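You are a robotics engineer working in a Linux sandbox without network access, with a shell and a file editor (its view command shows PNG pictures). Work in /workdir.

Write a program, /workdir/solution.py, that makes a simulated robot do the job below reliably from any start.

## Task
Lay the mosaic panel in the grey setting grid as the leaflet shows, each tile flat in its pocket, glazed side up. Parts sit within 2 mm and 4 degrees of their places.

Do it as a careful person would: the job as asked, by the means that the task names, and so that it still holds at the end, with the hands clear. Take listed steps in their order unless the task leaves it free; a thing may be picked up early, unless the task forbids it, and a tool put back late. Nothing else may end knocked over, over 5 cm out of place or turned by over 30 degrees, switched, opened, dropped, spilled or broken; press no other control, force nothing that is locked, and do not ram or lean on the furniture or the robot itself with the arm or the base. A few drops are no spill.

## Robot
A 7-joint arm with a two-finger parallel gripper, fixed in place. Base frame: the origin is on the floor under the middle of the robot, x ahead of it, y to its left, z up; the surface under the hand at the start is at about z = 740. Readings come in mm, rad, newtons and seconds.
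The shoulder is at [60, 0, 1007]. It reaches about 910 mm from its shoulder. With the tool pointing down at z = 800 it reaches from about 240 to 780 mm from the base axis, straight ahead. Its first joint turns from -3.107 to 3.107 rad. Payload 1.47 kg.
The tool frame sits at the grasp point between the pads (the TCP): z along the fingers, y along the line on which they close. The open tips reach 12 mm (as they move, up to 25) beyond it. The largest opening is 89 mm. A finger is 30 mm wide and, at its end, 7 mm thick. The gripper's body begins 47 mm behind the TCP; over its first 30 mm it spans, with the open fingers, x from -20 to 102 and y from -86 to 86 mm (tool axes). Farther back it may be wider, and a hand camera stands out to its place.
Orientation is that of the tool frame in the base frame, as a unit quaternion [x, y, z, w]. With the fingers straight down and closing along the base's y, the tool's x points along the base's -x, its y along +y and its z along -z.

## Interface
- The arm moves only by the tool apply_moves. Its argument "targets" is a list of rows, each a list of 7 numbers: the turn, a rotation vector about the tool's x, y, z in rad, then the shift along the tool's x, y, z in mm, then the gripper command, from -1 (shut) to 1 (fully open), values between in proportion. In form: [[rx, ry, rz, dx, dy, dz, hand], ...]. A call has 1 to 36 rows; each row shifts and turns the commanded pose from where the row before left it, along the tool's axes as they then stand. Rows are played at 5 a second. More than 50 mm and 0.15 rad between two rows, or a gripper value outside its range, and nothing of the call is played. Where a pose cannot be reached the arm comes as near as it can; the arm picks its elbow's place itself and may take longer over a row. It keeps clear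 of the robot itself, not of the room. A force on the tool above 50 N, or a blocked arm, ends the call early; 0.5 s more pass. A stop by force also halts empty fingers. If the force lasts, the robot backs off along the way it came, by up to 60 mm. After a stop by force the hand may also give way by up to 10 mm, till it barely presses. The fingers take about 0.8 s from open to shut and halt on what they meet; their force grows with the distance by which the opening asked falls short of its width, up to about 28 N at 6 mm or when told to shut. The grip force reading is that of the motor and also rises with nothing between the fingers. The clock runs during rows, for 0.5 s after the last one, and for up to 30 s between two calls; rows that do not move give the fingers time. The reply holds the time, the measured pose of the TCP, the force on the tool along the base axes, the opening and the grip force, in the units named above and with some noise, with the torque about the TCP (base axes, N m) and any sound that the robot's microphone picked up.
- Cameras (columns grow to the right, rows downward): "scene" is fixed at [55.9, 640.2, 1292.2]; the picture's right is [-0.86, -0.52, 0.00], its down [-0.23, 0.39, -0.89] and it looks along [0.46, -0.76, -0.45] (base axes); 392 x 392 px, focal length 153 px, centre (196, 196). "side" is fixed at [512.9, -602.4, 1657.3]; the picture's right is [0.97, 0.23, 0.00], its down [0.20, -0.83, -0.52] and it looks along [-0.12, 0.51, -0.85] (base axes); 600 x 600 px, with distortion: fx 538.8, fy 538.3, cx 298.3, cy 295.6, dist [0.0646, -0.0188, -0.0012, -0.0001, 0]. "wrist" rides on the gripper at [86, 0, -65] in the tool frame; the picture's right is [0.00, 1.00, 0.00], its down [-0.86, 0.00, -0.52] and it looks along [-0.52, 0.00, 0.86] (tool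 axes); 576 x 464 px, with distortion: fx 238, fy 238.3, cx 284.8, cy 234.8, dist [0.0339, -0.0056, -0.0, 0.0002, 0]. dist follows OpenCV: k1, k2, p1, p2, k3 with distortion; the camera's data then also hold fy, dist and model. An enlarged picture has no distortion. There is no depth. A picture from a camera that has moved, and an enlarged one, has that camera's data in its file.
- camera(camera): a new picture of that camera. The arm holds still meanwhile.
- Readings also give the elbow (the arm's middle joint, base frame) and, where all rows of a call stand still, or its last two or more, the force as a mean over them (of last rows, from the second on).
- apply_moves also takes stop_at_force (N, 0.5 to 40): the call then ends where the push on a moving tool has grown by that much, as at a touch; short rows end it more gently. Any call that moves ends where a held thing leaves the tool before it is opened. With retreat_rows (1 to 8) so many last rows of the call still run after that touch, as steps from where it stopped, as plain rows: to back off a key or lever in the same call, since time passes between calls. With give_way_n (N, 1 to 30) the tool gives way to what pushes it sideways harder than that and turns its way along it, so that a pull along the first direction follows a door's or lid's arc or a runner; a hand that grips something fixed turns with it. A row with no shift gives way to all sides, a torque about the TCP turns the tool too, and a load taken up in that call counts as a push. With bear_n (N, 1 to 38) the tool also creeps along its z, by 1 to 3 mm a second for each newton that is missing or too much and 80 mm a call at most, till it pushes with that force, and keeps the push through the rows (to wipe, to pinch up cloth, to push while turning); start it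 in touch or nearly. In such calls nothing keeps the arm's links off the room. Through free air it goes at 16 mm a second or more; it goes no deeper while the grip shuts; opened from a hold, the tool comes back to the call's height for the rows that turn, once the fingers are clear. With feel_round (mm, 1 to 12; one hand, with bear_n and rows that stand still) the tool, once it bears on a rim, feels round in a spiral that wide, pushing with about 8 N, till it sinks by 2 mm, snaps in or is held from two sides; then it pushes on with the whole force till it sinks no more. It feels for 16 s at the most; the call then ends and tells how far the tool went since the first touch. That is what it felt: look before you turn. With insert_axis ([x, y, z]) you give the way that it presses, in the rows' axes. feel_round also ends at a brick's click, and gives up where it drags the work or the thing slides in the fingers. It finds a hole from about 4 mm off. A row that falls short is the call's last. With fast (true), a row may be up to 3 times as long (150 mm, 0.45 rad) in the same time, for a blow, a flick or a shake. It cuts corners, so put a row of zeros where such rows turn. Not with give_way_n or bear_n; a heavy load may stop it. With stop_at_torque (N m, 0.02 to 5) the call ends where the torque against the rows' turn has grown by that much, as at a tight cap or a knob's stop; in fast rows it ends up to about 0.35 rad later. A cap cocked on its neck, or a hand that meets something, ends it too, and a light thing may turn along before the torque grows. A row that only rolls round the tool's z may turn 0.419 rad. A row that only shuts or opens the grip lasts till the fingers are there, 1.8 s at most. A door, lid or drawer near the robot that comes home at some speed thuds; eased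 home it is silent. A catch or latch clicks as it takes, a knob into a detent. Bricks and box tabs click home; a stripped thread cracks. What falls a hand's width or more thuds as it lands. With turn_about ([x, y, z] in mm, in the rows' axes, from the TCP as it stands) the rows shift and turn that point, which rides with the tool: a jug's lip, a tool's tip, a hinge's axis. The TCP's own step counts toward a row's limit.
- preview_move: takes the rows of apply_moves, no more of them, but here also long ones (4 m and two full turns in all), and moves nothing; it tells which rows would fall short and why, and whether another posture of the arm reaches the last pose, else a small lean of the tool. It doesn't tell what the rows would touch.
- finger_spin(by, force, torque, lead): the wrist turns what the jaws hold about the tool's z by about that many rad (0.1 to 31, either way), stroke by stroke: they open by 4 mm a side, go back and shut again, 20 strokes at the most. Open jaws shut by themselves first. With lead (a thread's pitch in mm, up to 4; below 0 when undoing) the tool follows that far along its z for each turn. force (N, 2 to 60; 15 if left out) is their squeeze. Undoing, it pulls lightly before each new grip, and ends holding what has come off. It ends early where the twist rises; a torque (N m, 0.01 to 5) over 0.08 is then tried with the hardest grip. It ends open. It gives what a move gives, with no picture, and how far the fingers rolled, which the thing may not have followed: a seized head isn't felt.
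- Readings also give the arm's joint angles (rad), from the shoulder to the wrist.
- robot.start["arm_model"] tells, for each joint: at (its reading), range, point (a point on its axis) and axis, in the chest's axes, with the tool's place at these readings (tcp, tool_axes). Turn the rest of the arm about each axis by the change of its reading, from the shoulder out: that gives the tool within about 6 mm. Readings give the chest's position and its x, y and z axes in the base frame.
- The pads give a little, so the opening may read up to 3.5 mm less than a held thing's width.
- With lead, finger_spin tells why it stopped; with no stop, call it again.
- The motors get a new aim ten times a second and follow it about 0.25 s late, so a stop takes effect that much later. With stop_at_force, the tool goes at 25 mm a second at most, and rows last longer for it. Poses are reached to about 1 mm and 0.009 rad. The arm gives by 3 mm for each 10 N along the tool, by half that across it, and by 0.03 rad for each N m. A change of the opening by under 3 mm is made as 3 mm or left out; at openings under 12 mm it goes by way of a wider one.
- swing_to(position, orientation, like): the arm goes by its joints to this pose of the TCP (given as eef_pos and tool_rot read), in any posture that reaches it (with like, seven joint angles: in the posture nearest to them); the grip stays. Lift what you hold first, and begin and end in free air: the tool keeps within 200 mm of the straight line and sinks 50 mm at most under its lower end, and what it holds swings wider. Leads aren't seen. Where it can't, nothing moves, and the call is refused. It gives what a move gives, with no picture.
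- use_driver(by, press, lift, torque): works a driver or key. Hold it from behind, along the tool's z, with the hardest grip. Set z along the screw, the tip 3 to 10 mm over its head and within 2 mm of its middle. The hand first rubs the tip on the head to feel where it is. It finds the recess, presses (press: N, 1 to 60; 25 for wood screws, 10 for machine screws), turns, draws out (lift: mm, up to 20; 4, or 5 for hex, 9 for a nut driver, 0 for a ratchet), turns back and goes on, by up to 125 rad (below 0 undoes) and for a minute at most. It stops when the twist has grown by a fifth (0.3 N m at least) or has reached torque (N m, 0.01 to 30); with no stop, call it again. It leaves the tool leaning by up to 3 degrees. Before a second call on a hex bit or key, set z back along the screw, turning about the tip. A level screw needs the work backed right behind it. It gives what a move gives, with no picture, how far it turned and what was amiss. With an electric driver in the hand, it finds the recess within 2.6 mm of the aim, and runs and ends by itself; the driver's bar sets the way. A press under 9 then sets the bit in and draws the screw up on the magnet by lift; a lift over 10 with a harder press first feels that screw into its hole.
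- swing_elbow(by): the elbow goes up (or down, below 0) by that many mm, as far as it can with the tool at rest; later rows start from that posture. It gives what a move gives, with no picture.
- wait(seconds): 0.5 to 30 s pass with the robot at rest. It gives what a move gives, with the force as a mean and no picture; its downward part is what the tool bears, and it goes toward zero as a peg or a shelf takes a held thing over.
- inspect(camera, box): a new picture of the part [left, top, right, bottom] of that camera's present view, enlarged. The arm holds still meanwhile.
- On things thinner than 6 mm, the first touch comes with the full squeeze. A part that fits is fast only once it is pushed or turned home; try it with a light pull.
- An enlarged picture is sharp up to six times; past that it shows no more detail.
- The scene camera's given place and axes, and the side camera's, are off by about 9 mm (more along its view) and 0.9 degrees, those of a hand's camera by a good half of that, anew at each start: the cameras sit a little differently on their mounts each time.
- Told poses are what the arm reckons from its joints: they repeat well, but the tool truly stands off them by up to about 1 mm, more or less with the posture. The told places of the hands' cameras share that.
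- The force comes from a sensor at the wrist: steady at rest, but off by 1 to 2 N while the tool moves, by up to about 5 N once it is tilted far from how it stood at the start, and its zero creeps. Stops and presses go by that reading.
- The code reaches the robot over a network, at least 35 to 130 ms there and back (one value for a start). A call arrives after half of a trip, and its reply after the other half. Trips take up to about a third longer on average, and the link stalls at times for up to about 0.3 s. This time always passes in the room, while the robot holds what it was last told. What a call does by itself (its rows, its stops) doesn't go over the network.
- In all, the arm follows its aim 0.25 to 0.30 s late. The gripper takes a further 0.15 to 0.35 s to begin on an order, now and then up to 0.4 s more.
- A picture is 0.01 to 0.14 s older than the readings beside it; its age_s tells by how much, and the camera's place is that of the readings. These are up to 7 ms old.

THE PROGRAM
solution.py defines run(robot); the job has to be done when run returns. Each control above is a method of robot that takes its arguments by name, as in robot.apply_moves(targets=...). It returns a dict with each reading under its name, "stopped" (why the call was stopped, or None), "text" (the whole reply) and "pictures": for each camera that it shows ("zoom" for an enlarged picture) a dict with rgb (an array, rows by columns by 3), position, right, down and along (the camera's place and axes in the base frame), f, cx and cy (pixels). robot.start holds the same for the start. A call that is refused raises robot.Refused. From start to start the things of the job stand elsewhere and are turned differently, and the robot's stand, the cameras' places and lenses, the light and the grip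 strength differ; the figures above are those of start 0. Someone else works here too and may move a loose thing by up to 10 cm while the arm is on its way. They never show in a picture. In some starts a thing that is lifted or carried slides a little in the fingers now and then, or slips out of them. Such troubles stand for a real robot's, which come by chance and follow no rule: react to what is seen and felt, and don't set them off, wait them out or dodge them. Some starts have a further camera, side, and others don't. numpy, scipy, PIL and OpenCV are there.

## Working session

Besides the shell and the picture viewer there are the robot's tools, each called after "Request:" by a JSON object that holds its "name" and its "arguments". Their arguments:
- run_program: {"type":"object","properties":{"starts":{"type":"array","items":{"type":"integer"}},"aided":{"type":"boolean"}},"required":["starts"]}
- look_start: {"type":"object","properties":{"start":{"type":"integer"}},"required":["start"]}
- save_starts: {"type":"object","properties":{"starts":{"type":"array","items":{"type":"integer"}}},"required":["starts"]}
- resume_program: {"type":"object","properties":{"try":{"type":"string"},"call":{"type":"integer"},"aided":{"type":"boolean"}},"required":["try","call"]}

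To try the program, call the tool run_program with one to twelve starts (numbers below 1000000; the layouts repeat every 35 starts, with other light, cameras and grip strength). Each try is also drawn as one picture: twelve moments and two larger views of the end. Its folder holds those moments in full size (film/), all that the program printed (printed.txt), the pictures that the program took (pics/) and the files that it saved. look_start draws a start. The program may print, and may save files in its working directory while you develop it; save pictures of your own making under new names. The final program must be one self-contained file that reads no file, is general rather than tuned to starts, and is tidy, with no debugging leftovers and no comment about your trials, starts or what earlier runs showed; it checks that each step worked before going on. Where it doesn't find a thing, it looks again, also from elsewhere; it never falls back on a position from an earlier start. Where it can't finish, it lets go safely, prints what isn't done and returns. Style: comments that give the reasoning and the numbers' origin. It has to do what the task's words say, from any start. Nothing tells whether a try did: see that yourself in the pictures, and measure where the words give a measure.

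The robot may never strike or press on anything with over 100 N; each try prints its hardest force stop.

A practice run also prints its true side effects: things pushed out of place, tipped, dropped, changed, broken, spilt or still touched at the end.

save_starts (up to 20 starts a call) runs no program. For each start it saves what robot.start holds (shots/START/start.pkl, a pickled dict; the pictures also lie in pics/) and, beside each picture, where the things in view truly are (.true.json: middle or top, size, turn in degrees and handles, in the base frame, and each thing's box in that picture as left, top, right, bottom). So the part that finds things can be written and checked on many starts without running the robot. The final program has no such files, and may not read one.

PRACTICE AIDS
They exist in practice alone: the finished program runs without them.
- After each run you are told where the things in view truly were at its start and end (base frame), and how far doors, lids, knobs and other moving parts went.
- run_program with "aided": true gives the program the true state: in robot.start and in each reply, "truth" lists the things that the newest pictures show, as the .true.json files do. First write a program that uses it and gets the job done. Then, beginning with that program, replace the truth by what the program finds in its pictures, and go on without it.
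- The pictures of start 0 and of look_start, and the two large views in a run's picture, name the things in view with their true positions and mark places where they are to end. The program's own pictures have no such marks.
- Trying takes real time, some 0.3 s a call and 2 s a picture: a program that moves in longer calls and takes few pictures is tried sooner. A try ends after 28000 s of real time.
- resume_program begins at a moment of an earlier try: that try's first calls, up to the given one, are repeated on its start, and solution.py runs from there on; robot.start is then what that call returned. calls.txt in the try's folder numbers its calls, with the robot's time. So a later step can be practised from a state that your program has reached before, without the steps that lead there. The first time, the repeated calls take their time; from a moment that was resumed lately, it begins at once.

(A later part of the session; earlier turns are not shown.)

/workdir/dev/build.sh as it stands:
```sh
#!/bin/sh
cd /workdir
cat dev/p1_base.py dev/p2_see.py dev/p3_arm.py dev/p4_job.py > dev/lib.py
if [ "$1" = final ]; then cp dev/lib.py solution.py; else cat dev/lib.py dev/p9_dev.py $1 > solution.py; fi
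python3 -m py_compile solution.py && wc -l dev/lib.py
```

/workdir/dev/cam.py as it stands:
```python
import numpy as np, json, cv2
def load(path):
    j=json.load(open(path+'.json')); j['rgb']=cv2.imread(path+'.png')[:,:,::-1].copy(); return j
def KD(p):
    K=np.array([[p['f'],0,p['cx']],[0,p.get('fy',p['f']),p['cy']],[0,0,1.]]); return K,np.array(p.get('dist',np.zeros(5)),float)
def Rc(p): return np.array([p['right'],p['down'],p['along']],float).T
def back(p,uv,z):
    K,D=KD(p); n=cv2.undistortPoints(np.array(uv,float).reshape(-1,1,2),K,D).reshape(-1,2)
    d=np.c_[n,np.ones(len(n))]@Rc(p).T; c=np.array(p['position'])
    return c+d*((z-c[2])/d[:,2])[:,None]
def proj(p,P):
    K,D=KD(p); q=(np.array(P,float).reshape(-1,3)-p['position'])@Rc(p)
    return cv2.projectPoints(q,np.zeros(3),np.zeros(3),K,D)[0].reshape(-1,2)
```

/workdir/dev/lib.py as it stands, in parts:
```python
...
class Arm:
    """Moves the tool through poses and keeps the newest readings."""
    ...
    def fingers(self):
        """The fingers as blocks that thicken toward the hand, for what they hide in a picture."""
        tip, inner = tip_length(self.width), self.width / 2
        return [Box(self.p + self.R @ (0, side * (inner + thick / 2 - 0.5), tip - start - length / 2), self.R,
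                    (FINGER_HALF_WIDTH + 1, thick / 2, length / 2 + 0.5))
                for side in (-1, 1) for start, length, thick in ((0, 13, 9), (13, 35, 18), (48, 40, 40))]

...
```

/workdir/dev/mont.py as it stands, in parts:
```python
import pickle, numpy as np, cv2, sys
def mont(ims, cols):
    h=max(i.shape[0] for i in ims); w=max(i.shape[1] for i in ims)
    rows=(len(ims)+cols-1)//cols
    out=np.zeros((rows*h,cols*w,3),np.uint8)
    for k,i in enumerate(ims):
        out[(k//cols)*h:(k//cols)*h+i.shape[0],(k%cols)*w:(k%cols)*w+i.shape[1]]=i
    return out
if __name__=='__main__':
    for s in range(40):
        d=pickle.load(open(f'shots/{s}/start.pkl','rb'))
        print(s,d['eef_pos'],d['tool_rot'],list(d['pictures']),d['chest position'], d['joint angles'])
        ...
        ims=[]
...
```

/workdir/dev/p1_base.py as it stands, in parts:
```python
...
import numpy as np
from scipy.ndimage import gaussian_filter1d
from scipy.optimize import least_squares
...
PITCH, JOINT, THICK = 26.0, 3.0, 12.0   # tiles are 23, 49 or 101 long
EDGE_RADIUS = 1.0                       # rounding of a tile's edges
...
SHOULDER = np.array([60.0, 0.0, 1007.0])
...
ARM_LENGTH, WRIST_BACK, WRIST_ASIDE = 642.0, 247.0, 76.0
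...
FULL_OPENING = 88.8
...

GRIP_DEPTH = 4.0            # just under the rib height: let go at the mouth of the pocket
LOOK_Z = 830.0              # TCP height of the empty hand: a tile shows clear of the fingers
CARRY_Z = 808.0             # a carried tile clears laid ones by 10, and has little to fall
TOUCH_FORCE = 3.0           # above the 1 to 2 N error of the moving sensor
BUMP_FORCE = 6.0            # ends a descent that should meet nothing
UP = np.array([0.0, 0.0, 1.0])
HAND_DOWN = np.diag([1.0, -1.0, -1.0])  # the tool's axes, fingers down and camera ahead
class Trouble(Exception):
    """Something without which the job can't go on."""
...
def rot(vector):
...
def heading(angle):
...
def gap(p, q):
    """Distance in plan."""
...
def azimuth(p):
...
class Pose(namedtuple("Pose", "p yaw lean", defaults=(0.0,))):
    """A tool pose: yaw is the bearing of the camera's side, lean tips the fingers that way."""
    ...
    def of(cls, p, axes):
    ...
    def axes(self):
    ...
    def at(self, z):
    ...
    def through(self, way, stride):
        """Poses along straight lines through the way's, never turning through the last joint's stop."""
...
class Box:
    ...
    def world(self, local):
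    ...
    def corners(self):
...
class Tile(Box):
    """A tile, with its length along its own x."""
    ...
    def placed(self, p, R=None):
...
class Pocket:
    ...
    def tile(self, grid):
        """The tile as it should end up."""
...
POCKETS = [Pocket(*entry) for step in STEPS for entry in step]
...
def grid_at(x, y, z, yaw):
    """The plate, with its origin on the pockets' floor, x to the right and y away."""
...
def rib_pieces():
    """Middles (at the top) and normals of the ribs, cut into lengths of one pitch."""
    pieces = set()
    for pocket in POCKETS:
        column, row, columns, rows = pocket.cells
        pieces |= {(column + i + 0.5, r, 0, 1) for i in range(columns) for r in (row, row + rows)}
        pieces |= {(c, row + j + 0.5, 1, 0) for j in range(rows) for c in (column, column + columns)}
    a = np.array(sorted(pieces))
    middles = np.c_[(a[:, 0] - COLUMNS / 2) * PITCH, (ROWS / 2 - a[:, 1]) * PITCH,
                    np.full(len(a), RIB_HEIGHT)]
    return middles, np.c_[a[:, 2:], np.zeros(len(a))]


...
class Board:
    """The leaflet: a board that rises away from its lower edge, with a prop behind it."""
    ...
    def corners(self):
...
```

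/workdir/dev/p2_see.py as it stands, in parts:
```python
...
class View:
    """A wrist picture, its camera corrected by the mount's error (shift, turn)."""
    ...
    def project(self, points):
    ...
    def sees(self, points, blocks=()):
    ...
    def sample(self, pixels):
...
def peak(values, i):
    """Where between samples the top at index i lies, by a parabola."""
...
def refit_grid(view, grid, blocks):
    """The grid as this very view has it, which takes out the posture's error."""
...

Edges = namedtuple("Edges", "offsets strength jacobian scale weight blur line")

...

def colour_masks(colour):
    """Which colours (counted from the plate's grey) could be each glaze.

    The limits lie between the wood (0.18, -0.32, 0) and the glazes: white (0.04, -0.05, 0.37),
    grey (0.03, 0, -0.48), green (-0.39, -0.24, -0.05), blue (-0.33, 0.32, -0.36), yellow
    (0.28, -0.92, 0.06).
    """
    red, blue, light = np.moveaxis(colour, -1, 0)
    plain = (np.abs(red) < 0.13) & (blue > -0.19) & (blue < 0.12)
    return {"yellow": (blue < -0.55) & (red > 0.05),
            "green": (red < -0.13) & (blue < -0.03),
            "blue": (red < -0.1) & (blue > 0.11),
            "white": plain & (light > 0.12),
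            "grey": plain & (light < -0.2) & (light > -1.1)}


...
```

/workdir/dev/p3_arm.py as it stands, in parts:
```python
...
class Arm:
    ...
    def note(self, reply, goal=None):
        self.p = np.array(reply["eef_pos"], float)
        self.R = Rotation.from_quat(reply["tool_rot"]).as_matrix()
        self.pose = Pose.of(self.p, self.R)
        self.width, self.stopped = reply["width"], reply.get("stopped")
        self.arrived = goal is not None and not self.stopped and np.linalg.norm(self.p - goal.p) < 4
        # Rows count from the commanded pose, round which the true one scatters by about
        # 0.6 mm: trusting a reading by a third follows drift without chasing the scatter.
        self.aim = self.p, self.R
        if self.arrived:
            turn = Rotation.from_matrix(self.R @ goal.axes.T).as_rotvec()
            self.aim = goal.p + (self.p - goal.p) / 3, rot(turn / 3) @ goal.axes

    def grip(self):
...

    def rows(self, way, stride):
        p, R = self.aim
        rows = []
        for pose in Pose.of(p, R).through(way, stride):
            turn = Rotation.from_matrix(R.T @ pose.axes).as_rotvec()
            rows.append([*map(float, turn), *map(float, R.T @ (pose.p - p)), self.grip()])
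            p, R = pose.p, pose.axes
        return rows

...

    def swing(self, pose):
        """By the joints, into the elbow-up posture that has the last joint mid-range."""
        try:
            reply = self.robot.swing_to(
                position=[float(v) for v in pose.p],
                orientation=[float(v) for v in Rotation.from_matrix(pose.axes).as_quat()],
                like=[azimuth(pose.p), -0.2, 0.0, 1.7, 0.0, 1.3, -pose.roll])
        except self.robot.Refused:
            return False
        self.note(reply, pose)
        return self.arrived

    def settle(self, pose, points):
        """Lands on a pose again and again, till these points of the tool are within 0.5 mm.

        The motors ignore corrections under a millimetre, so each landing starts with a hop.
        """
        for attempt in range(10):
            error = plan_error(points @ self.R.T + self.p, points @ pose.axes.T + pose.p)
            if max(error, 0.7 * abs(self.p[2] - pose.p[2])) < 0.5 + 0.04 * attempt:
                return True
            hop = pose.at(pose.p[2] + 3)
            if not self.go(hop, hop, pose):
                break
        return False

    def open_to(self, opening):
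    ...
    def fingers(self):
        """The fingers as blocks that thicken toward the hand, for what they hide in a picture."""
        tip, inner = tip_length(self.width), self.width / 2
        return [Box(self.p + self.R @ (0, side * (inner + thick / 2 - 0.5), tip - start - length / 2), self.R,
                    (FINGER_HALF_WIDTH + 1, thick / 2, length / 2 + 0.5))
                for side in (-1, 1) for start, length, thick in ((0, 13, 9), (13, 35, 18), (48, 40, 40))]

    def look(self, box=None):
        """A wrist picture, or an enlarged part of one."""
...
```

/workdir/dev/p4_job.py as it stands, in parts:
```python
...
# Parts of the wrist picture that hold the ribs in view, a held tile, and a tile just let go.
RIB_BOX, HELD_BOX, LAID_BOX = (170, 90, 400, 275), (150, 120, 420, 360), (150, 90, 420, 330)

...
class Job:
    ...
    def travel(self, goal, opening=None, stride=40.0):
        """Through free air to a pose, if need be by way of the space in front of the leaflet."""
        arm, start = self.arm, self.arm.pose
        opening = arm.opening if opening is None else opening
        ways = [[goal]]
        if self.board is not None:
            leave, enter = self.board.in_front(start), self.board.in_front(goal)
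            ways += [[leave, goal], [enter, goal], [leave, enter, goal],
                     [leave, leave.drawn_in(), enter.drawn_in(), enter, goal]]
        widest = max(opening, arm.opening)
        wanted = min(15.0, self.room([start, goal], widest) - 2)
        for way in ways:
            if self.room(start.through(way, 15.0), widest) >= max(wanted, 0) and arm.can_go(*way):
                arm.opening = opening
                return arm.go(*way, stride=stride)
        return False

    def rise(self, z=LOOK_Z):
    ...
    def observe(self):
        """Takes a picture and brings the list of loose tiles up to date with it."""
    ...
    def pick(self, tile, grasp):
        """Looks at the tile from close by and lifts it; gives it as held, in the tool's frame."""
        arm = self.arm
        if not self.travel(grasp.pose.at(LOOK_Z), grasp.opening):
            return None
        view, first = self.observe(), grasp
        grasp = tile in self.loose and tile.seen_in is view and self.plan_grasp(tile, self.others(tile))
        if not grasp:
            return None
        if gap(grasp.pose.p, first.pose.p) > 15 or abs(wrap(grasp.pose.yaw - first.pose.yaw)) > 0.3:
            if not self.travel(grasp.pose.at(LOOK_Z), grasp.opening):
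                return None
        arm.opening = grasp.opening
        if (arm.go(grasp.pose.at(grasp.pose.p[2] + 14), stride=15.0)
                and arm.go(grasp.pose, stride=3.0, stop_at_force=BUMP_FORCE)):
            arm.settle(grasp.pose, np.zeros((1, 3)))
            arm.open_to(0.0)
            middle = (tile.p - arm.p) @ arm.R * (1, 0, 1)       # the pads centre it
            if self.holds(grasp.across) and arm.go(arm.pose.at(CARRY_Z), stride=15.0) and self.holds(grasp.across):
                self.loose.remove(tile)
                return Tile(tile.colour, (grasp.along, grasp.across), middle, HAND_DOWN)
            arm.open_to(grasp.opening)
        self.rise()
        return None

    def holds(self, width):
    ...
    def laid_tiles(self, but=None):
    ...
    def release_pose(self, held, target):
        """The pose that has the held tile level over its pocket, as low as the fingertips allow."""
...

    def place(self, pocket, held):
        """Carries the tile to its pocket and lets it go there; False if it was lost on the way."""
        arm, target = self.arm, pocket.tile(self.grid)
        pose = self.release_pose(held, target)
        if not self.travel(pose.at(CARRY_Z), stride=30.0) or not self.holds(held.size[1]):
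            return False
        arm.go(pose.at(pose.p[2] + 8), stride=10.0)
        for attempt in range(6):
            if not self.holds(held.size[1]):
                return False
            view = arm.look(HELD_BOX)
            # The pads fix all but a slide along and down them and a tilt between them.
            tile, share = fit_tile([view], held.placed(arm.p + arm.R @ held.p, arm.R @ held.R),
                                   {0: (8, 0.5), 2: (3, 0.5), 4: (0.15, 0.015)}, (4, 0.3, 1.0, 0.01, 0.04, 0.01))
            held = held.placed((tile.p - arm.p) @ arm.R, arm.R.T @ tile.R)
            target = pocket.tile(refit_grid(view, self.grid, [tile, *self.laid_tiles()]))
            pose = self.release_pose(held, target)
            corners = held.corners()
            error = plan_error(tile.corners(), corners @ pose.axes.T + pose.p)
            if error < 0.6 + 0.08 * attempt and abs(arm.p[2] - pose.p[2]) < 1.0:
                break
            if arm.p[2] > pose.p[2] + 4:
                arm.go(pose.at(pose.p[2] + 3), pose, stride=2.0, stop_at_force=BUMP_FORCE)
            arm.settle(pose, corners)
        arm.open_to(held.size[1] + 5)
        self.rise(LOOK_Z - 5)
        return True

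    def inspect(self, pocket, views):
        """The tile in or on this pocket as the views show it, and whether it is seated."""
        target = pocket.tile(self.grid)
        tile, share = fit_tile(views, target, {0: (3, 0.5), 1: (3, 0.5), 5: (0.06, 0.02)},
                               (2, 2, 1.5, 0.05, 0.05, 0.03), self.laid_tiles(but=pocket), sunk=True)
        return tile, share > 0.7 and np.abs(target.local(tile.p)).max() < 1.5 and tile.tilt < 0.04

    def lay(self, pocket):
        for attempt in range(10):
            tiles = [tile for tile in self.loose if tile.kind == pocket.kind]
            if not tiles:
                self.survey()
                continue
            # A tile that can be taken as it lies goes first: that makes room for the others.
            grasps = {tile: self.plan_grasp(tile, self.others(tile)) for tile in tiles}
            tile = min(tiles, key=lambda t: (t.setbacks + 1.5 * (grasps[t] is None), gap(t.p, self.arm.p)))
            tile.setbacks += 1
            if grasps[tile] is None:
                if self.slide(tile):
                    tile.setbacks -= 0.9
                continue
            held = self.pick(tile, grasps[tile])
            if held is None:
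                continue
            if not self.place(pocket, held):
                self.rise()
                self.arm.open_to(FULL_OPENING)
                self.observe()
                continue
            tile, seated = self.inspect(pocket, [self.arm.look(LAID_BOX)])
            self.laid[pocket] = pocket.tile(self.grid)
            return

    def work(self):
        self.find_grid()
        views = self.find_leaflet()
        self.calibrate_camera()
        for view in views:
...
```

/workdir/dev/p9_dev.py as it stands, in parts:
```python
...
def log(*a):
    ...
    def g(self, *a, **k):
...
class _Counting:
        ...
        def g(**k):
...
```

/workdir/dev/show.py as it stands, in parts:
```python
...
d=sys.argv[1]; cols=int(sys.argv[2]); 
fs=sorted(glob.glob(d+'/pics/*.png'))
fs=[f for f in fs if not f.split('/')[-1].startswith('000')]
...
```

View /workdir/dev/a.png

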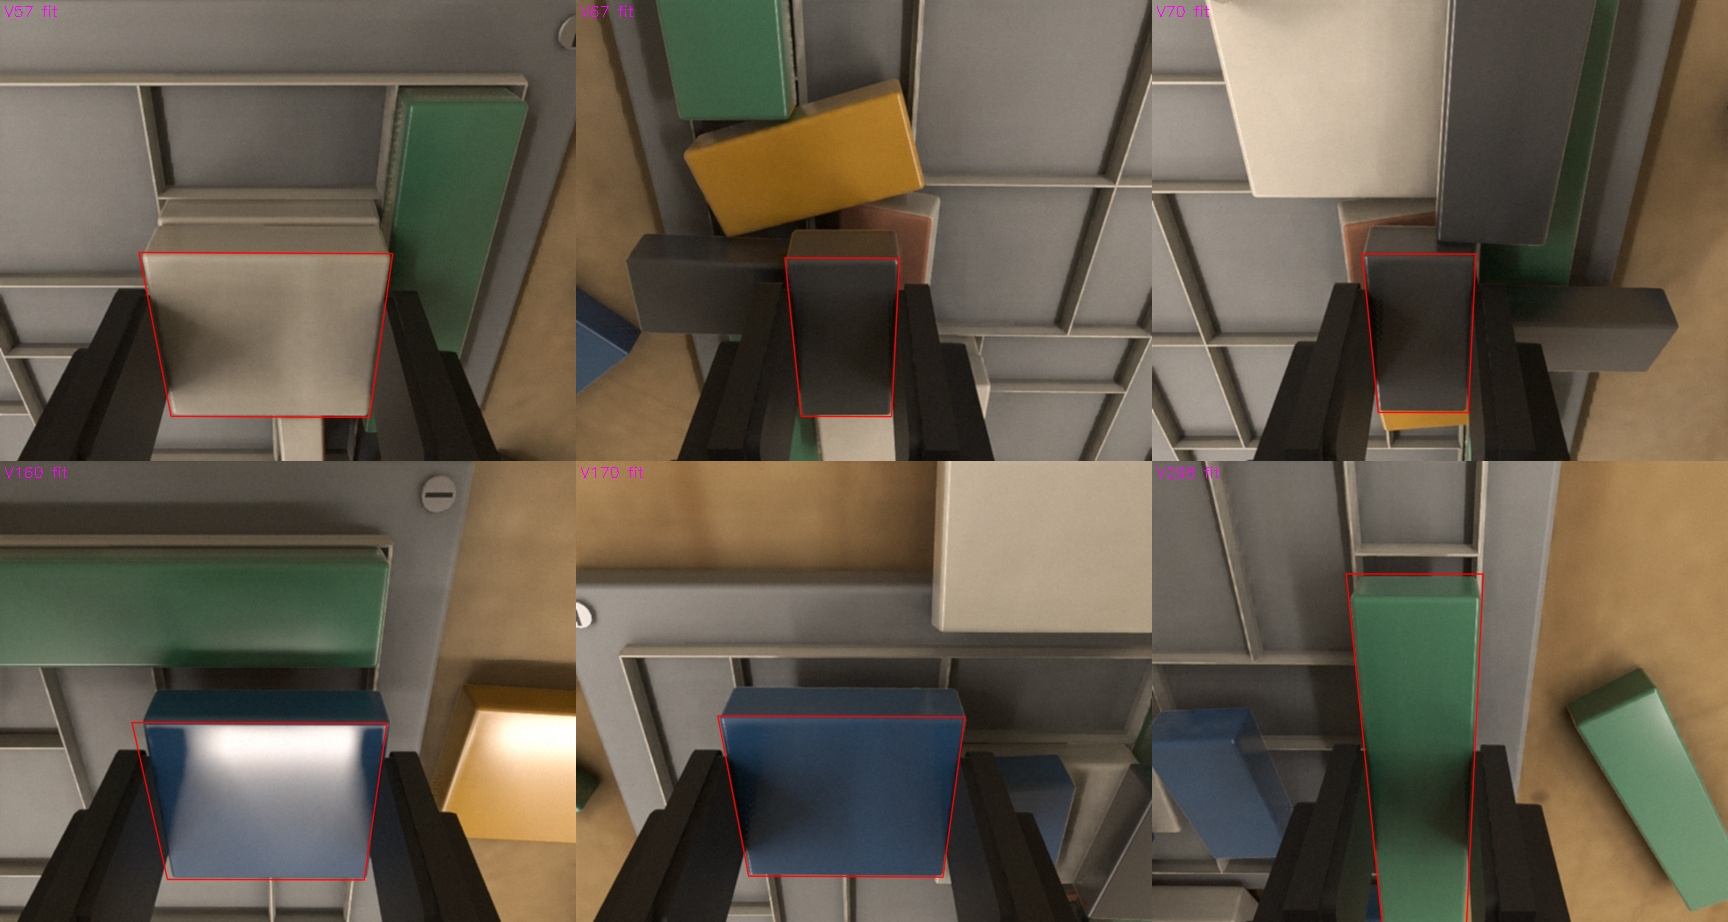

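```bash
cd /workdir && python3 - <<'EOF'
s=open('dev/p2_see.py').read()
a=s.index('Edges = namedtuple'); b=s.index('def colour_masks')
new='''Edges = namedtuple("Edges", "offsets strength worth jacobian scale weight blur line")


def edge_pieces(view, tile, sunk):
    """The tile's edges as the view shows them, in 10 mm pieces of 5 points in the tile's frame.

    Each comes with its outward direction, its weight, its blur and the plain width
    behind it (both in pixels), and the number of its line.  A sunk tile stands
    in a pocket, whose ribs hide its lower edges.
    """
    eye, unit = tile.local(view.p), np.eye(3)
    pixels_per_mm = view.K[0, 0] / np.linalg.norm(eye)
    for number, (axis, sign) in enumerate(itertools.product((0, 1), (-1, 1))):
        along, side = unit[1 - axis], sign * unit[axis]
        upper, lower = ((side + face) * (tile.half - EDGE_RADIUS) for face in (UP, -UP))
        ray = (eye - upper) * (1 - along)
        ray /= np.linalg.norm(ray)
        outward = np.cross(along, ray) * np.sign(np.cross(along, UP) @ side)
        crease = upper + (side + UP) * EDGE_RADIUS / math.sqrt(2)
        flank = (ray @ side) * THICK * pixels_per_mm        # width of the side face
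        top = 9 * pixels_per_mm * ray[2]
        # A crease is only a soft change of shade, and a side face under 4 pixels
        # wide shows as a single edge somewhere within it.
        if flank <= 0:
            lines = [(upper + outward * EDGE_RADIUS, 1.0, 0.0, top)]
        elif sunk:
            lines = [(crease, 1.0, 0.0, top)]
        elif flank < 4:
            lines = [((upper + lower) / 2 + outward * EDGE_RADIUS, 1.0, flank / 2, top)]
        else:
            lines = [(crease, 0.6, 0.0, top), (lower + outward * EDGE_RADIUS, 1.0, 0.0, 0.6 * flank)]
        length = tile.half[1 - axis] - 2.5
        count = max(2, round(length / 5))
        for (n, (point, *rest)), k in itertools.product(enumerate(lines), range(count)):
            stations = ((k + np.linspace(0.1, 0.9, 5)) / count * 2 - 1) * length
            yield point + stations[:, None] * along, outward, *rest, 2 * number + n


def tile_edges(view, tile, span, blocks, sunk):
    """What the picture holds across each visible piece of the tile's edges, within span (mm)."""
    pieces = [np.array(column) for column in zip(*edge_pieces(view, tile, sunk))]
    keep = view.sees(tile.world(pieces[0]), blocks).all(1)
    if not keep.any():
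        return None
    local, outward, weight, blur, plain, line = (column[keep] for column in pieces)
    pixels, middle, unit = view.project(tile.world(local)), local[:, 2], np.eye(3)
    tangent = pixels[:, -1] - pixels[:, 0]
    normal = tangent[:, ::-1] * (1, -1) / np.linalg.norm(tangent, axis=1)[:, None]

    def drift(motion):
        return ((view.project(tile.world(middle + 1e-3 * motion)) - pixels[:, 2]) * normal).sum(1) / 1e-3

    normal *= np.sign(drift(outward))[:, None]
    jacobian = np.stack([drift(e) for e in unit] + [drift(np.cross(e, middle)) for e in unit], -1)
    scale = np.linalg.norm(jacobian[:, :3], axis=1)
    steps = int(2 * (span * scale.max() + 6))
    offsets = np.arange(-steps - int(2 * plain.max()), steps + 1) * 0.5
    profile = view.sample(pixels[:, :, None] + offsets[:, None] * normal[:, None, None]).mean(1)
    # Hue counts for more than brightness, which shadows and ribs change too.  Taking off
    # the coarse slope leaves sharp steps only, not shadows and glare; the factor gives their height.
    fine, coarse = (np.linalg.norm(gaussian_filter1d(profile * (1.5, 1.5, 1.0), sigma, axis=1, order=1), axis=-1)
                    for sigma in (2.0, 8.0))
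    strength = 6.7 * np.maximum(fine - coarse, 0)
    # A tile's faces are plain, so its edge is the first one from within: an edge with another
    # behind it (past the 1.3 mm of the gleaming bevel) is a rib's or a neighbour's.
    worth = strength / (strength + 0.2)
    for row, near, far in zip(worth, (2 * (1.3 * scale + 2 + blur)).astype(int), (2 * plain).astype(int)):
        if far > near:
            behind = maximum_filter1d(row, far - near, origin=(far - near - 1) // 2)
            row[near:] -= 0.8 * np.maximum(behind[:-near] - 0.15, 0)
    return Edges(offsets, strength, worth, jacobian, scale, weight, blur, line)


def fit_tile(views, guess, search, spread, blocks=(), sunk=False):
    """Fits the tile's edges to the pictures; gives the tile and the share of its outline found.

    The six freedoms are shifts along and turns about the tile's own axes.  Those
    in search ({freedom: (range, step)}) are first tried all through; spread holds the
    standard deviation to be expected of each.
    """
    spread = np.array(spread, float)

    def shifted(x):
        return guess.placed(guess.world(x[:3]), guess.R @ rot(x[3:]))

    def edges(x, span):
        found = (tile_edges(view, shifted(x), span, blocks, sunk) for view in views)
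        return [e for e in found if e is not None]

    ranges = [search.get(k, (0, 1)) for k in range(6)]
    tries = np.array(list(itertools.product(*(np.arange(-r, r + s / 2, s) for r, s in ranges))))
    score = -0.01 * ((tries / spread) ** 2).sum(1)
    coarse = edges(np.zeros(6), sum(r * (1 if k < 3 else guess.half.max()) for k, (r, _) in enumerate(ranges)))
    for e in coarse:
        # Every line counts alike, or a strip's long sides would outvote its ends.
        weight = e.weight / np.bincount(e.line)[e.line]
        worth = maximum_filter1d(e.worth, 3, axis=1)
        index = np.clip(np.rint((tries @ e.jacobian.T - e.offsets[0]) * 2), 0, len(e.offsets) - 1).astype(int)
        score += worth[np.arange(len(worth)), index] @ weight / weight.sum() / len(coarse)
    x = tries[np.argmax(score)]

    share = 0.0
    for window in (1.2, 0.9, 0.7):
        rows = []
        for e in edges(x, window):
            for strength, worth, jacobian, scale, weight, blur, line in zip(*e[1:]):
                reach = max(window * scale, 1.6) + blur
                tops = np.flatnonzero((strength[1:-1] > strength[:-2]) & (strength[1:-1] >= strength[2:])) + 1
                tops = tops[(np.abs(e.offsets[tops]) <= reach) & (worth[tops] > 0.15)]
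                offset, trust = 0.0, 0.0
                if len(tops):
                    k = tops[np.argmax(worth[tops] * np.exp(-0.5 * (e.offsets[tops] / reach) ** 2))]
                    offset, trust = e.offsets[0] + 0.5 * peak(strength, k), min(1.0, worth[k] / 0.4)
                sigma = math.hypot(0.3 * scale, 0.35, blur)     # 0.3 mm of rounded edge, 0.35 px
                rows.append((*(jacobian / sigma), offset / sigma, trust, weight, line))
        if len(rows) < 4:
            return shifted(x), 0.0
        rows = np.array(rows)
        A, b, trust, weight, line = rows[:, :6], *rows[:, 6:].T
        change = np.zeros(6)
        for _ in range(6):
            w = trust * weight ** 2 / (1 + ((b - A @ change) / 1.5) ** 2)
            change = np.linalg.solve(A.T @ (A * w[:, None]) + np.diag(spread ** -2),
                                     A.T @ (w * b) - x / spread ** 2)
        x = x + change
        # A side counts by the better of its two lines: shadow may swallow the other.
        good = trust * (np.abs(b - A @ change) < 2.5)
        share = float(np.mean([max(good[line == n].mean() for n in set(line) if n // 2 == side)
                               for side in set(line // 2)]))
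    return shifted(x), share


'''
s=s[:a]+new+s[b:]
open('dev/p2_see.py','w').write(s)
s=open('dev/p1_base.py').read()
s=s.replace("import gaussian_filter1d","import gaussian_filter1d, maximum_filter1d")
open('dev/p1_base.py','w').write(s)
EOF
cat > dev/replay.py <<'EOF'
from lib import *
from cam import load
from mont import mont
import re,glob
np.set_printoptions(precision=2,suppress=True,linewidth=170)
class Rec: pass
def parse(d):
    fs=[f for f in sorted(glob.glob(d+'/pics/*.png'),key=lambda f:int(f.split('/')[-1].split('_')[0])) if not f.split('/')[-1].startswith('000')]
    out={}; pose=None; held=None; mount=np.zeros(6); grid=None; pocket=None; board=None
    for l in open(d+'/log.txt'):
        m=re.search(r'\. at P\((\S+) (\S+) (\S+) y(\S+) l(\S+)\).* w (\S+)',l)
        if m: v=list(map(float,m.groups())); pose=Pose(np.array(v[:3]),v[3],v[4]); w=v[5]
        m=re.search(r'calibrate \(\[(.*)\], B\((\S+) (\S+) (\S+) y(\S+)\)',l)
        if m: mount=np.array(list(map(float,m.group(1).split())))*[1,1,1,1e-3,1e-3,1e-3]; grid=grid_at(*map(float,m.groups()[1:]))
        m=re.search(r'Board\((\S+) (\S+) y(\S+)\)',l)
        if m: board=Board([float(m.group(1)),float(m.group(2))],float(m.group(3)))
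        m=re.search(r'> lay (.*)',l)
        if m: pocket=[p for p in POCKETS if str(p)==m.group(1).strip()][0]
        m=re.search(r'> place .* T\((\S+) (\d+)x(\d+) (\S+) (\S+) (\S+) ',l)
        if m: held=Tile(m.group(1),(float(m.group(2)),float(m.group(3))),list(map(float,m.groups()[3:])),HAND_DOWN)
        if '< place' in l: held=None
        m=re.search(r'picture V(\d+)',l)
        if m:
            r=Rec(); r.n=int(m.group(1)); r.pose=pose; r.width=w; r.held=held; r.mount=mount; r.grid=grid; r.pocket=pocket; r.board=board
            if r.n<=len(fs): r.file=fs[r.n-1]; out[r.n]=r
    return out
def view_of(r):
    a=Arm.__new__(Arm); a.p=r.pose.p; a.R=r.pose.axes; a.width=r.width
    pic=load(r.file[:-4]); v=View(pic,r.mount,a.fingers()); v.rgb=pic['rgb']; return v
def draw(im,v,t,col=(255,0,0),all=False):
    c=np.clip(v.project(t.corners()),-3000,3000)
    for i,j in ((1,3),(3,7),(7,5),(5,1))+(((0,2),(2,6),(6,4),(4,0),(0,1),(2,3),(4,5),(6,7)) if all else ()): cv2.line(im,tuple((c[i]*16).astype(int)),tuple((c[j]*16).astype(int)),col,1,cv2.LINE_AA,4)
def label(im,s): cv2.putText(im,s,(4,16),0,.5,(255,0,255),1)
def show(ims,cols,k=1):
    m=mont(ims,cols); cv2.imwrite('dev/a.png',cv2.resize(m,None,fx=k,fy=k,interpolation=cv2.INTER_AREA)[:,:,::-1])
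EOF
cat > dev/t5.py <<'EOF'
from replay import *
R=parse('runs/009_start0'); ims=[]
for n,r in R.items():
    if r.held is None: continue
    v=view_of(r); g=r.held.placed(r.pose.p+r.pose.axes@r.held.p,r.pose.axes@r.held.R)
    t,sh=fit_tile([v],g,{0:(8,.5),2:(3,.5),4:(.15,.015)},(4,.3,1.,.005,.04,.005))
    print(n,r.held.kind,round(sh,2),g.local(t.p),Rotation.from_matrix(g.R.T@t.R).as_rotvec()*100)
    if n in (12,13,17,57,160,298):
        im=v.rgb.copy(); draw(im,v,t); label(im,str(n))
        for f in v.fingers: draw(im,v,f,(0,255,255),True)
        ims.append(im)
show(ims,3)
EOF
dev/build.sh; ls runs/009_start0/pics/*.png | wc -l; python3 dev/t5.py
```

```text
1204 dev/lib.py
396Traceback (most recent call last):
  File "/workdir/dev/t5.py", line 2, in <module>
    R=parse('runs/009_start0'); ims=[]
  File "/workdir/dev/replay.py", line 14, in parse
    if m: mount=np.array(list(map(float,m.group(1).split())))*[1,1,1,1e-3,1e-3,1e-3]; grid=grid_at(*map(float,m.groups()[1:]))
                                                                                           ~~~~~~~^^^^^^^^^^^^^^^^^^^^^^^^^^^^
ValueError: could not convert string to float: '-1.5763)'
```

View /workdir/dev/a.png

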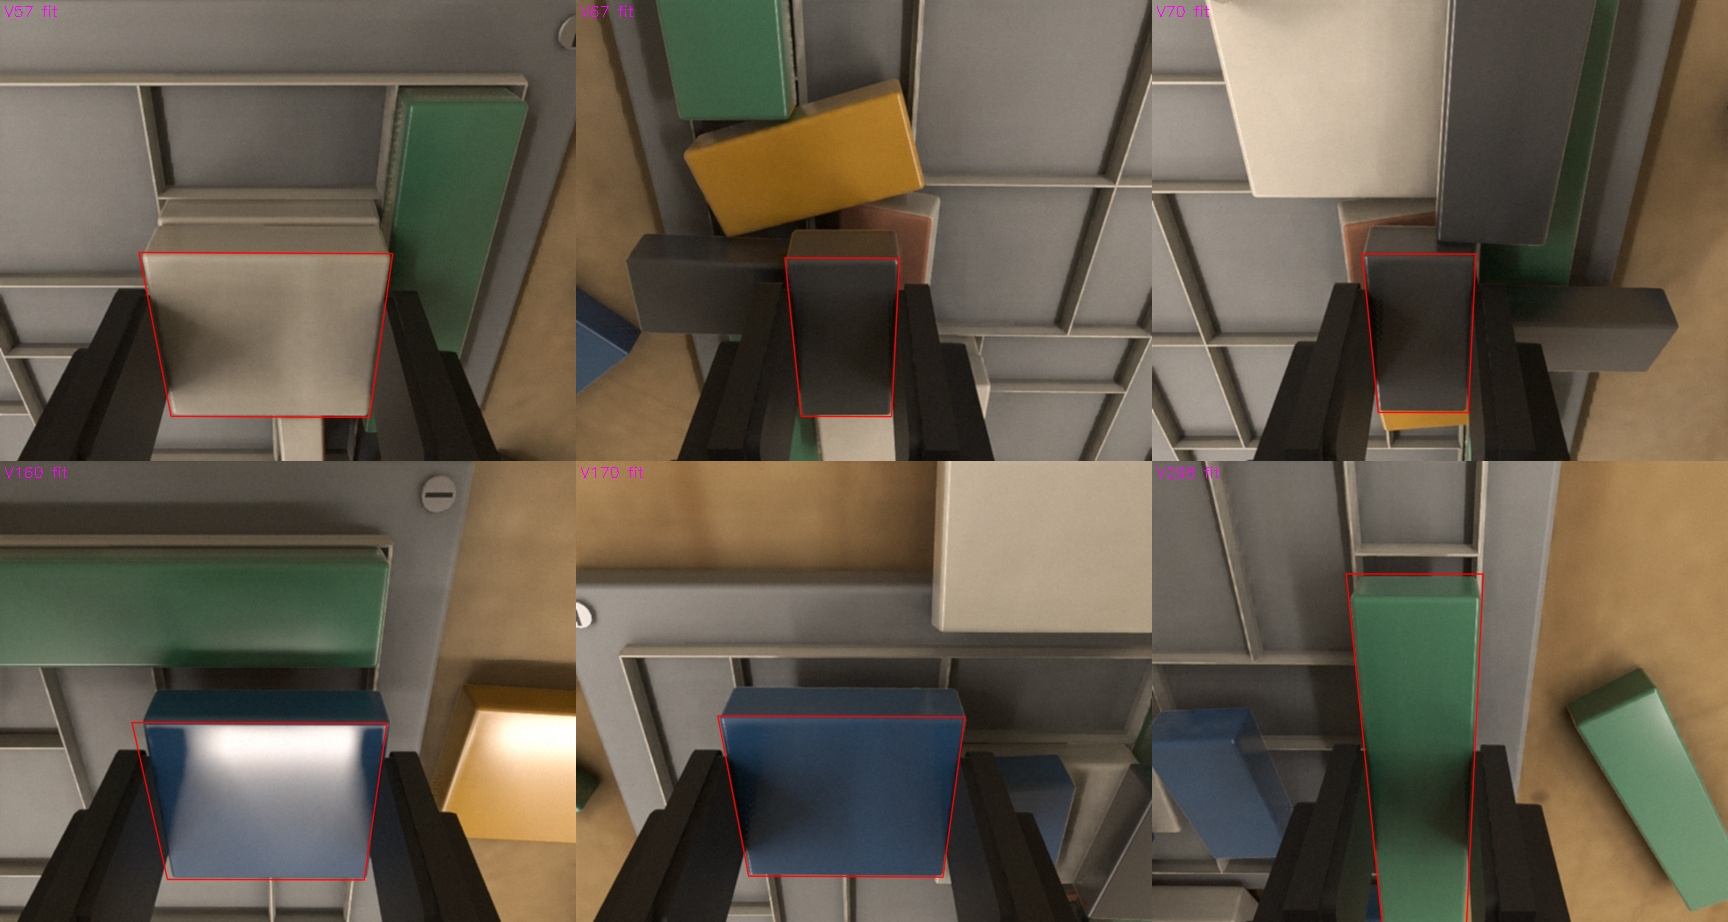

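```bash
cd /workdir && sed -i 's/B\\((\\S+) (\\S+) (\\S+) y(\\S+)\\)/B\\((\\S+) (\\S+) (\\S+) y([-.\\d]+)\\)/; s/Board\\((\\S+) (\\S+) y(\\S+)\\)/Board\\((\\S+) (\\S+) y([-.\\d]+)\\)/' dev/replay.py && python3 dev/t5.py; wc -l dev/p*.py
```

```text
12 ('green', (101.0, 23.0)) 0.75 [ 4.21 -0.3   0.37] [ 0.03 -4.9  -0.29]
13 ('green', (101.0, 23.0)) 0.75 [-0.16 -0.13 -0.54] [ 0.01 -5.45 -0.45]
14 ('green', (101.0, 23.0)) 0.75 [ 3.19 -0.15 -0.08] [ 0.02 -3.21 -0.14]
15 ('green', (101.0, 23.0)) 1.0 [-0.96 -0.04 -0.32] [ 0.    0.03 -0.38]
16 ('green', (101.0, 23.0)) 0.75 [-0.41 -0.19 -0.39] [ 0.02 -4.61 -0.32]
17 ('green', (101.0, 23.0)) 0.98 [-0.23 -0.46  0.19] [ 0.04 -1.27  0.  ]
20 ('white', (49.0, 23.0)) 1.0 [-0.54 -0.   -0.13] [-0.01  1.98 -0.01]
21 ('white', (49.0, 23.0)) 1.0 [-1.08  0.   -0.25] [ 0.    0.51 -0.  ]
22 ('white', (49.0, 23.0)) 1.0 [-2.18  0.   -0.56] [ 0.   -7.84  0.  ]
23 ('white', (49.0, 23.0)) 1.0 [-2.28  0.   -0.5 ] [-0.   -8.58 -0.  ]
24 ('white', (49.0, 23.0)) 0.98 [-2.42 -0.   -0.7 ] [-0.   -9.47 -0.  ]
25 ('white', (49.0, 23.0)) 1.0 [ 2.17 -0.    0.02] [0.   1.74 0.  ]
28 ('green', (101.0, 23.0)) 0.83 [ 3.35 -0.14 -1.2 ] [ 0.01  3.37 -0.47]
29 ('green', (101.0, 23.0)) 0.75 [-0.04  0.3   0.39] [-0.03  1.06 -0.47]
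30 ('green', (101.0, 23.0)) 1.0 [ 8.24 -0.09 -1.42] [-0.    9.03 -1.19]
31 ('green', (101.0, 23.0)) 0.92 [-0.66  0.16 -0.53] [-0.02  5.22  0.21]
32 ('green', (101.0, 23.0)) 0.92 [-2.26  0.05 -0.83] [-0.02 10.22  0.02]
33 ('green', (101.0, 23.0)) 0.93 [-2.1   0.15 -0.79] [-0.02  9.13 -0.14]
57 ('white', (49.0, 49.0)) 1.0 [0.64 0.   0.64] [-0.06  1.29 -0.05]
58 ('white', (49.0, 49.0)) 1.0 [0.65 0.   0.58] [-0.13  1.62 -0.13]
59 ('white', (49.0, 49.0)) 1.0 [0.6  0.   0.81] [-0.06  2.07 -0.07]
60 ('white', (49.0, 49.0)) 0.99 [0.56 0.   0.95] [-0.07  2.3  -0.08]
61 ('white', (49.0, 49.0)) 1.0 [0.93 0.   0.8 ] [-0.07  1.95 -0.08]
62 ('white', (49.0, 49.0)) 1.0 [ 0.56 -0.    0.94] [-0.08  2.27 -0.1 ]
67 ('grey', (49.0, 23.0)) 1.0 [-0.25  0.   -0.06] [0.02 1.21 0.02]
70 ('grey', (49.0, 23.0)) 0.9 [-0.86 -0.    0.21] [-0.01  1.68 -0.01]
71 ('grey', (49.0, 23.0)) 0.9 [-0.95  0.    0.17] [-0.01  1.54 -0.01]
72 ('grey', (49.0, 23.0)) 0.75 [-1.14 -0.    0.15] [0.   1.37 0.  ]
73 ('grey', (49.0, 23.0)) 0.75 [-1.31  0.    0.29] [-0.01  2.43 -0.  ]
74 ('grey', (49.0, 23.0)) 0.97 [-0.34 -0.    0.83] [0.02 4.52 0.02]
75 ('grey', (49.0, 23.0)) 0.75 [-5.07 -0.    0.11] [ 0.04 -1.46  0.02]
160 ('blue', (49.0, 49.0)) 1.0 [1.   0.   0.65] [-0.01 -2.2  -0.01]
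161 ('blue', (49.0, 49.0)) 1.0 [0.75 0.   0.81] [-0.04 -1.74 -0.09]
162 ('blue', (49.0, 49.0)) 1.0 [-1.69  0.   -1.08] [-0.06 -1.22 -0.08]
163 ('blue', (49.0, 49.0)) 1.0 [ 1.12 -0.    0.78] [ 0.03 -1.61  0.02]
164 ('blue', (49.0, 49.0)) 1.0 [1.11 0.   0.77] [-0.02 -1.44 -0.03]
165 ('blue', (49.0, 49.0)) 1.0 [1.24 0.   0.77] [ 0.   -1.49 -0.01]
170 ('blue', (49.0, 49.0)) 1.0 [-0.77 -0.   -0.48] [-0.08  1.08 -0.04]
171 ('blue', (49.0, 49.0)) 1.0 [-1.34  0.    0.02] [-0.19  4.11 -0.17]
172 ('blue', (49.0, 49.0)) 1.0 [-1.24  0.    0.39] [-0.19  6.39 -0.19]
173 ('blue', (49.0, 49.0)) 1.0 [-1.11 -0.    1.1 ] [0.06 8.87 0.  ]
174 ('blue', (49.0, 49.0)) 1.0 [-1.38  0.    1.33] [-0.18 13.07 -0.21]
175 ('blue', (49.0, 49.0)) 0.5 [ 1.42  0.   -0.05] [-0.05  0.   -0.07]
298 ('green', (101.0, 23.0)) 1.0 [3.66 0.36 0.32] [-0.03  0.27 -0.43]
299 ('green', (101.0, 23.0)) 1.0 [-0.15  0.07  0.46] [-0.    0.85 -0.4 ]
300 ('green', (101.0, 23.0)) 1.0 [-0.16  0.08  0.42] [-0.    0.78 -0.37]
386 ('green', (101.0, 23.0)) 0.75 [ 3.95  0.03 -0.32] [-0.   -2.37 -0.3 ]
387 ('green', (101.0, 23.0)) 1.0 [-0.4   0.43  0.42] [-0.04 -0.43 -0.  ]
388 ('green', (101.0, 23.0)) 1.0 [-0.54  0.45  0.39] [-0.04 -0.46  0.06]
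389 ('green', (101.0, 23.0)) 1.0 [-0.51  0.39  0.43] [-0.04 -0.02 -0.14]
390 ('green', (101.0, 23.0)) 1.0 [-0.53  0.32  0.39] [-0.03 -0.43 -0.09]
391 ('green', (101.0, 23.0)) 1.0 [-0.53  0.38  0.5 ] [-0.04 -0.26 -0.1 ]
  312 dev/p1_base.py
  435 dev/p2_see.py
  114 dev/p3_arm.py
  343 dev/p4_job.py
  103 dev/p9_dev.py
 1307 total
```

```bash
cd /workdir && python3 - <<'EOF'
s=open('dev/p3_arm.py').read()
a=s.index("    def rows(self"); b=s.index("    def swing(self")
s=s[:a]+'''    def rows(self, poses):
        p, R = self.aim
        rows = []
        for pose in poses:
            turn = Rotation.from_matrix(R.T @ pose.axes).as_rotvec()
            rows.append([*map(float, turn), *map(float, R.T @ (pose.p - p)), self.grip()])
            p, R = pose.p, pose.axes
        return rows

    def go(self, *way, stride=40.0, **options):
        """Straight lines through the poses; tells whether the last was reached."""
        poses = Pose.of(*self.aim).through(way, stride)
        for first in range(0, len(poses), 36):
            part = poses[first:first + 36]
            self.note(self.robot.apply_moves(targets=self.rows(part), **options), part[-1])
            if not self.arrived:
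                break
        return self.arrived

    def can_go(self, *way):
        poses = Pose.of(*self.aim).through(way, 40.0)
        poses = poses[::-math.ceil(len(poses) / 36)][::-1]      # a preview takes longer rows
        return not self.robot.preview_move(targets=self.rows(poses)).get("would fall short")

    def raise_elbow(self):
        """Undoes the elbow's sideways drift, which would use up the last joint's range."""
        wrist = self.p - WRIST_BACK * self.R[:, 2]
        if abs((self.elbow - SHOULDER) @ heading(azimuth(wrist) + math.pi / 2)) > 70:
            try:
                self.note(self.robot.swing_elbow(by=300), Pose.of(*self.aim))
            except self.robot.Refused:
                pass

'''+s[b:]
s=s.replace('''        self.width, self.stopped = reply["width"], reply.get("stopped")
''','''        self.elbow = np.array(reply["elbow"], float)
        self.width, self.stopped = reply["width"], reply.get("stopped")
''')
s=s.replace("by a third follows","by half follows").replace("(self.p - goal.p) / 3, rot(turn / 3)","(self.p - goal.p) / 2, rot(turn / 2)")
s=s.replace("side * (inner + thick / 2 - 0.5)","side * (inner + thick / 2 + 0.3)")
open('dev/p3_arm.py','w').write(s)

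s=open('dev/p1_base.py').read()
s=s.replace("GRIP_DEPTH = 4.0 ","GRIP_DEPTH = 9.0 ")
s=s.replace("CARRY_Z = 808.0 ","CARRY_Z = 806.0 ")
open('dev/p1_base.py','w').write(s)

s=open('dev/p4_job.py').read()
s=s.replace("(150, 120, 420, 360), (150, 90, 420, 330)","(130, 135, 440, 395), (130, 90, 440, 340)")
s=s.replace('''        arm, start = self.arm, self.arm.pose
        opening''','''        self.arm.raise_elbow()
        arm, start = self.arm, self.arm.pose
        opening''')
s=s.replace('''        if (arm.go(grasp.pose.at(grasp.pose.p[2] + 14), stride=15.0)
                and arm.go(grasp.pose, stride=3.0, stop_at_force=BUMP_FORCE)):
            arm.settle(grasp.pose, np.zeros((1, 3)))
''','''        if (arm.go(grasp.pose.at(grasp.pose.p[2] + GRIP_DEPTH + 8), stride=15.0)
                and arm.go(grasp.pose, stride=5.0, stop_at_force=BUMP_FORCE)):
''')
a=s.index("    def place(self"); b=s.index("    def inspect(self")
s=s[:a]+'''    def check_hold(self, view, held):
        """The held tile in the tool's frame: as it was, unless the view shows that it has slid."""
        arm = self.arm
        guess = held.placed(arm.p + arm.R @ held.p, arm.R @ held.R)
        tile, share = fit_tile([view], guess, {}, (0.5, 0.3, 0.2, 0.003, 0.003, 0.003))
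        # The pads fix all but a slide along and down them and a tilt between them.
        free = fit_tile([view], guess, {0: (10, 0.5), 2: (6, 0.5), 4: (0.2, 0.02)},
                        (4, 0.3, 2.0, 0.003, 0.04, 0.003))[0]
        if share < 0.85:
            tile = free
        return held.placed((tile.p - arm.p) @ arm.R, arm.R.T @ tile.R)

    def place(self, pocket, held):
        """Carries the tile to its pocket and lets it go there; False if it was lost on the way."""
        arm = self.arm
        pose = self.release_pose(held, pocket.tile(self.grid))
        if not self.travel(pose.at(CARRY_Z), stride=30.0):
            return False
        arm.go(pose, stride=5.0, stop_at_force=BUMP_FORCE)
        for attempt in range(4):
            if not self.holds(held.size[1]):
                return False
            view = arm.look(HELD_BOX)
            held = self.check_hold(view, held)
            tile = held.placed(arm.p + arm.R @ held.p, arm.R @ held.R)
            pose = self.release_pose(held, pocket.tile(refit_grid(view, self.grid, [tile, *self.laid_tiles()])))
            near = np.linalg.norm(pose.p - arm.p) < 2.5
            if not near:
                arm.go(pose.at(arm.p[2] + 4), pose.at(pose.p[2] + 4), pose, stride=4.0, stop_at_force=BUMP_FORCE)
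            if arm.arrived and arm.settle(pose, held.corners()) and near:
                break
        arm.open_to(held.size[1] + 5)
        self.rise(LOOK_Z - 5)
        return True

'''+s[b:]
s=s.replace('''            if not self.place(pocket, held):
                self.rise()
                self.arm.open_to(FULL_OPENING)
                self.observe()
                continue
            tile, seated = self.inspect(pocket, [self.arm.look(LAID_BOX)])
''','''            if not self.place(pocket, held):
                self.rise()
                self.arm.open_to(FULL_OPENING)
                self.observe()
                if not any(t.kind == pocket.kind and gap(t.p, self.arm.p) < 150 for t in self.loose):
                    raise Trouble("dropped")
                continue
            tile, seated = self.inspect(pocket, [self.arm.look(LAID_BOX)])
            if not seated:
                self.misses = getattr(self, "misses", 0) + 1
                if self.misses > 1:
                    raise Trouble("not seated")
''')
s=s.replace('''            self.laid[pocket] = pocket.tile(self.grid)
            return
''','''            self.laid[pocket] = pocket.tile(self.grid)
            return
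        raise Trouble("no tile")
''')
s=s.replace("for attempt in range(10):\n            tiles","for attempt in range(6):\n            tiles")
s=s.replace('''    for pocket in POCKETS:
        if pocket not in job.laid:
            print("Not done:", pocket)''','''    print("laid", len(job.laid))''')
open('dev/p4_job.py','w').write(s)
EOF
dev/build.sh
```

```text
1228 dev/lib.py
```

Request:
{"name": "run_program", "arguments": {"starts": [0,16]}}

```text
start 0: the program ran to its end; ended at 100 s after 100 calls; force stops 0; side effects: none; picture: runs/010_start0/film.png
truly, at the start (base frame, mm): green border strip middle [573.0, -402.0, 746.0], turned -84.0 degrees; white half tile middle [352.0, -181.0, 746.0], turned -108.0 degrees; green border strip middle [321.0, 109.0, 746.0], turned 123.0 degrees; yellow half tile middle [613.0, -310.0, 746.0], turned -162.0 degrees; white square tile middle [369.0, 215.0, 746.0], turned 77.0 degrees; grey half tile middle [417.0, -473.0, 746.0], turned 0.0 degrees; blue half tile middle [380.0, 309.0, 746.0], turned 93.0 degrees; grey half tile middle [590.0, -41.0, 746.0], turned -35.0 degrees; blue square tile middle [407.0, -253.0, 746.0], turned 10.0 degrees; yellow square tile middle [475.0, -180.0, 746.0], turned -94.0 degrees; yellow square tile middle [620.0, 376.0, 746.0], turned 104.0 degrees; blue square tile middle [616.0, 65.0, 746.0], turned -49.0 degrees; grey half tile middle [493.0, 284.0, 746.0], turned -34.0 degrees; blue half tile middle [471.0, 212.0, 746.0], turned 81.0 degrees; grey half tile middle [472.0, 449.0, 746.0], turned -77.0 degrees; white square tile middle [334.0, -52.0, 746.0], turned -102.0 degrees
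truly, at the end (base frame, mm): green border strip middle [573.0, -402.0, 746.0], turned -84.0 degrees; white half tile middle [352.0, -181.0, 746.0], turned -108.0 degrees; green border strip middle [321.0, 109.0, 746.0], turned 123.0 degrees; yellow half tile middle [613.0, -310.0, 746.0], turned -162.0 degrees; white square tile middle [369.0, 215.0, 746.0], turned 77.0 degrees; grey half tile middle [417.0, -473.0, 746.0], turned 0.0 degrees; blue half tile middle [380.0, 309.0, 746.0], turned 93.0 degrees; grey half tile middle [590.0, -41.0, 746.0], turned -35.0 degrees; blue square tile middle [407.0, -253.0, 746.0], turned 10.0 degrees; yellow square tile middle [475.0, -180.0, 746.0], turned -94.0 degrees; yellow square tile middle [620.0, 376.0, 746.0], turned 104.0 degrees; blue square tile middle [616.0, 65.0, 746.0], turned -49.0 degrees; grey half tile middle [493.0, 284.0, 746.0], turned -34.0 degrees; blue half tile middle [471.0, 212.0, 746.0], turned 81.0 degrees; grey half tile middle [472.0, 449.0, 746.0], turned -77.0 degrees; white square tile middle [334.0, -52.0, 746.0], turned -102.0 degrees
Stopped: no tile
laid 3

start 16: the program ran to its end; ended at 516 s after 424 calls; force stops 1, the hardest at 51 N; side effects: none; picture: runs/010_start16/film.png
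truly, at the start (base frame, mm): green border strip middle [474.0, -214.0, 746.0], turned 6.0 degrees; white half tile middle [514.0, -409.0, 746.0], turned 96.0 degrees; green border strip middle [704.0, 213.0, 746.0], turned -89.0 degrees; yellow half tile middle [475.0, -288.0, 746.0], turned -38.0 degrees; white square tile middle [523.0, 173.0, 746.0], turned -35.0 degrees; grey half tile middle [452.0, -367.0, 746.0], turned -99.0 degrees; blue half tile middle [442.0, 192.0, 746.0], turned 12.0 degrees; grey half tile middle [580.0, -222.0, 746.0], turned 3.0 degrees; blue square tile middle [555.0, -334.0, 746.0], turned -109.0 degrees; yellow square tile middle [841.0, -360.0, 746.0], turned -156.0 degrees; yellow square tile middle [632.0, 370.0, 746.0], turned 139.0 degrees; blue square tile middle [766.0, 432.0, 746.0], turned 86.0 degrees; grey half tile middle [816.0, 340.0, 746.0], turned 107.0 degrees; blue half tile middle [717.0, 72.0, 746.0], turned 73.0 degrees; grey half tile middle [435.0, 94.0, 746.0], turned 126.0 degrees; white square tile middle [597.0, -483.0, 746.0], turned -72.0 degrees
truly, at the end (base frame, mm): green border strip middle [500.0, -128.0, 758.0], turned 90.0 degrees; white half tile middle [500.0, -50.0, 758.0], turned 90.0 degrees; green border strip middle [630.0, -128.0, 758.0], turned -90.0 degrees; yellow half tile middle [591.0, 67.0, 758.0], turned 0.0 degrees; white square tile middle [591.0, 28.0, 758.0], turned -90.0 degrees; grey half tile middle [539.0, 15.0, 758.0], turned 0.0 degrees; blue half tile middle [526.0, -24.0, 758.0], turned -90.0 degrees; grey half tile middle [591.0, -115.0, 758.0], turned 0.0 degrees; blue square tile middle [591.0, -154.0, 758.0], turned -90.0 degrees; yellow square tile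 middle [565.0, -76.0, 758.0], turned 180.0 degrees; yellow square tile middle [565.0, -24.0, 758.0], turned 90.0 degrees; blue square tile middle [539.0, 53.0, 758.0], turned 90.0 degrees; grey half tile middle [526.0, -77.0, 758.0], turned 90.0 degrees; blue half tile middle [604.0, -76.0, 758.0], turned 90.0 degrees; grey half tile middle [604.0, -24.0, 758.0], turned 90.0 degrees; white square tile middle [542.0, -128.0, 760.0], turned -90.0 degrees
laid 20
```

```bash
cd /workdir; tail -n1 runs/010*/log.txt
```

```text
==> runs/010_start0/log.txt <==
  99.5 #100 END real 138 s

==> runs/010_start16/log.txt <==
 516.2 #424 END real 720 s
```

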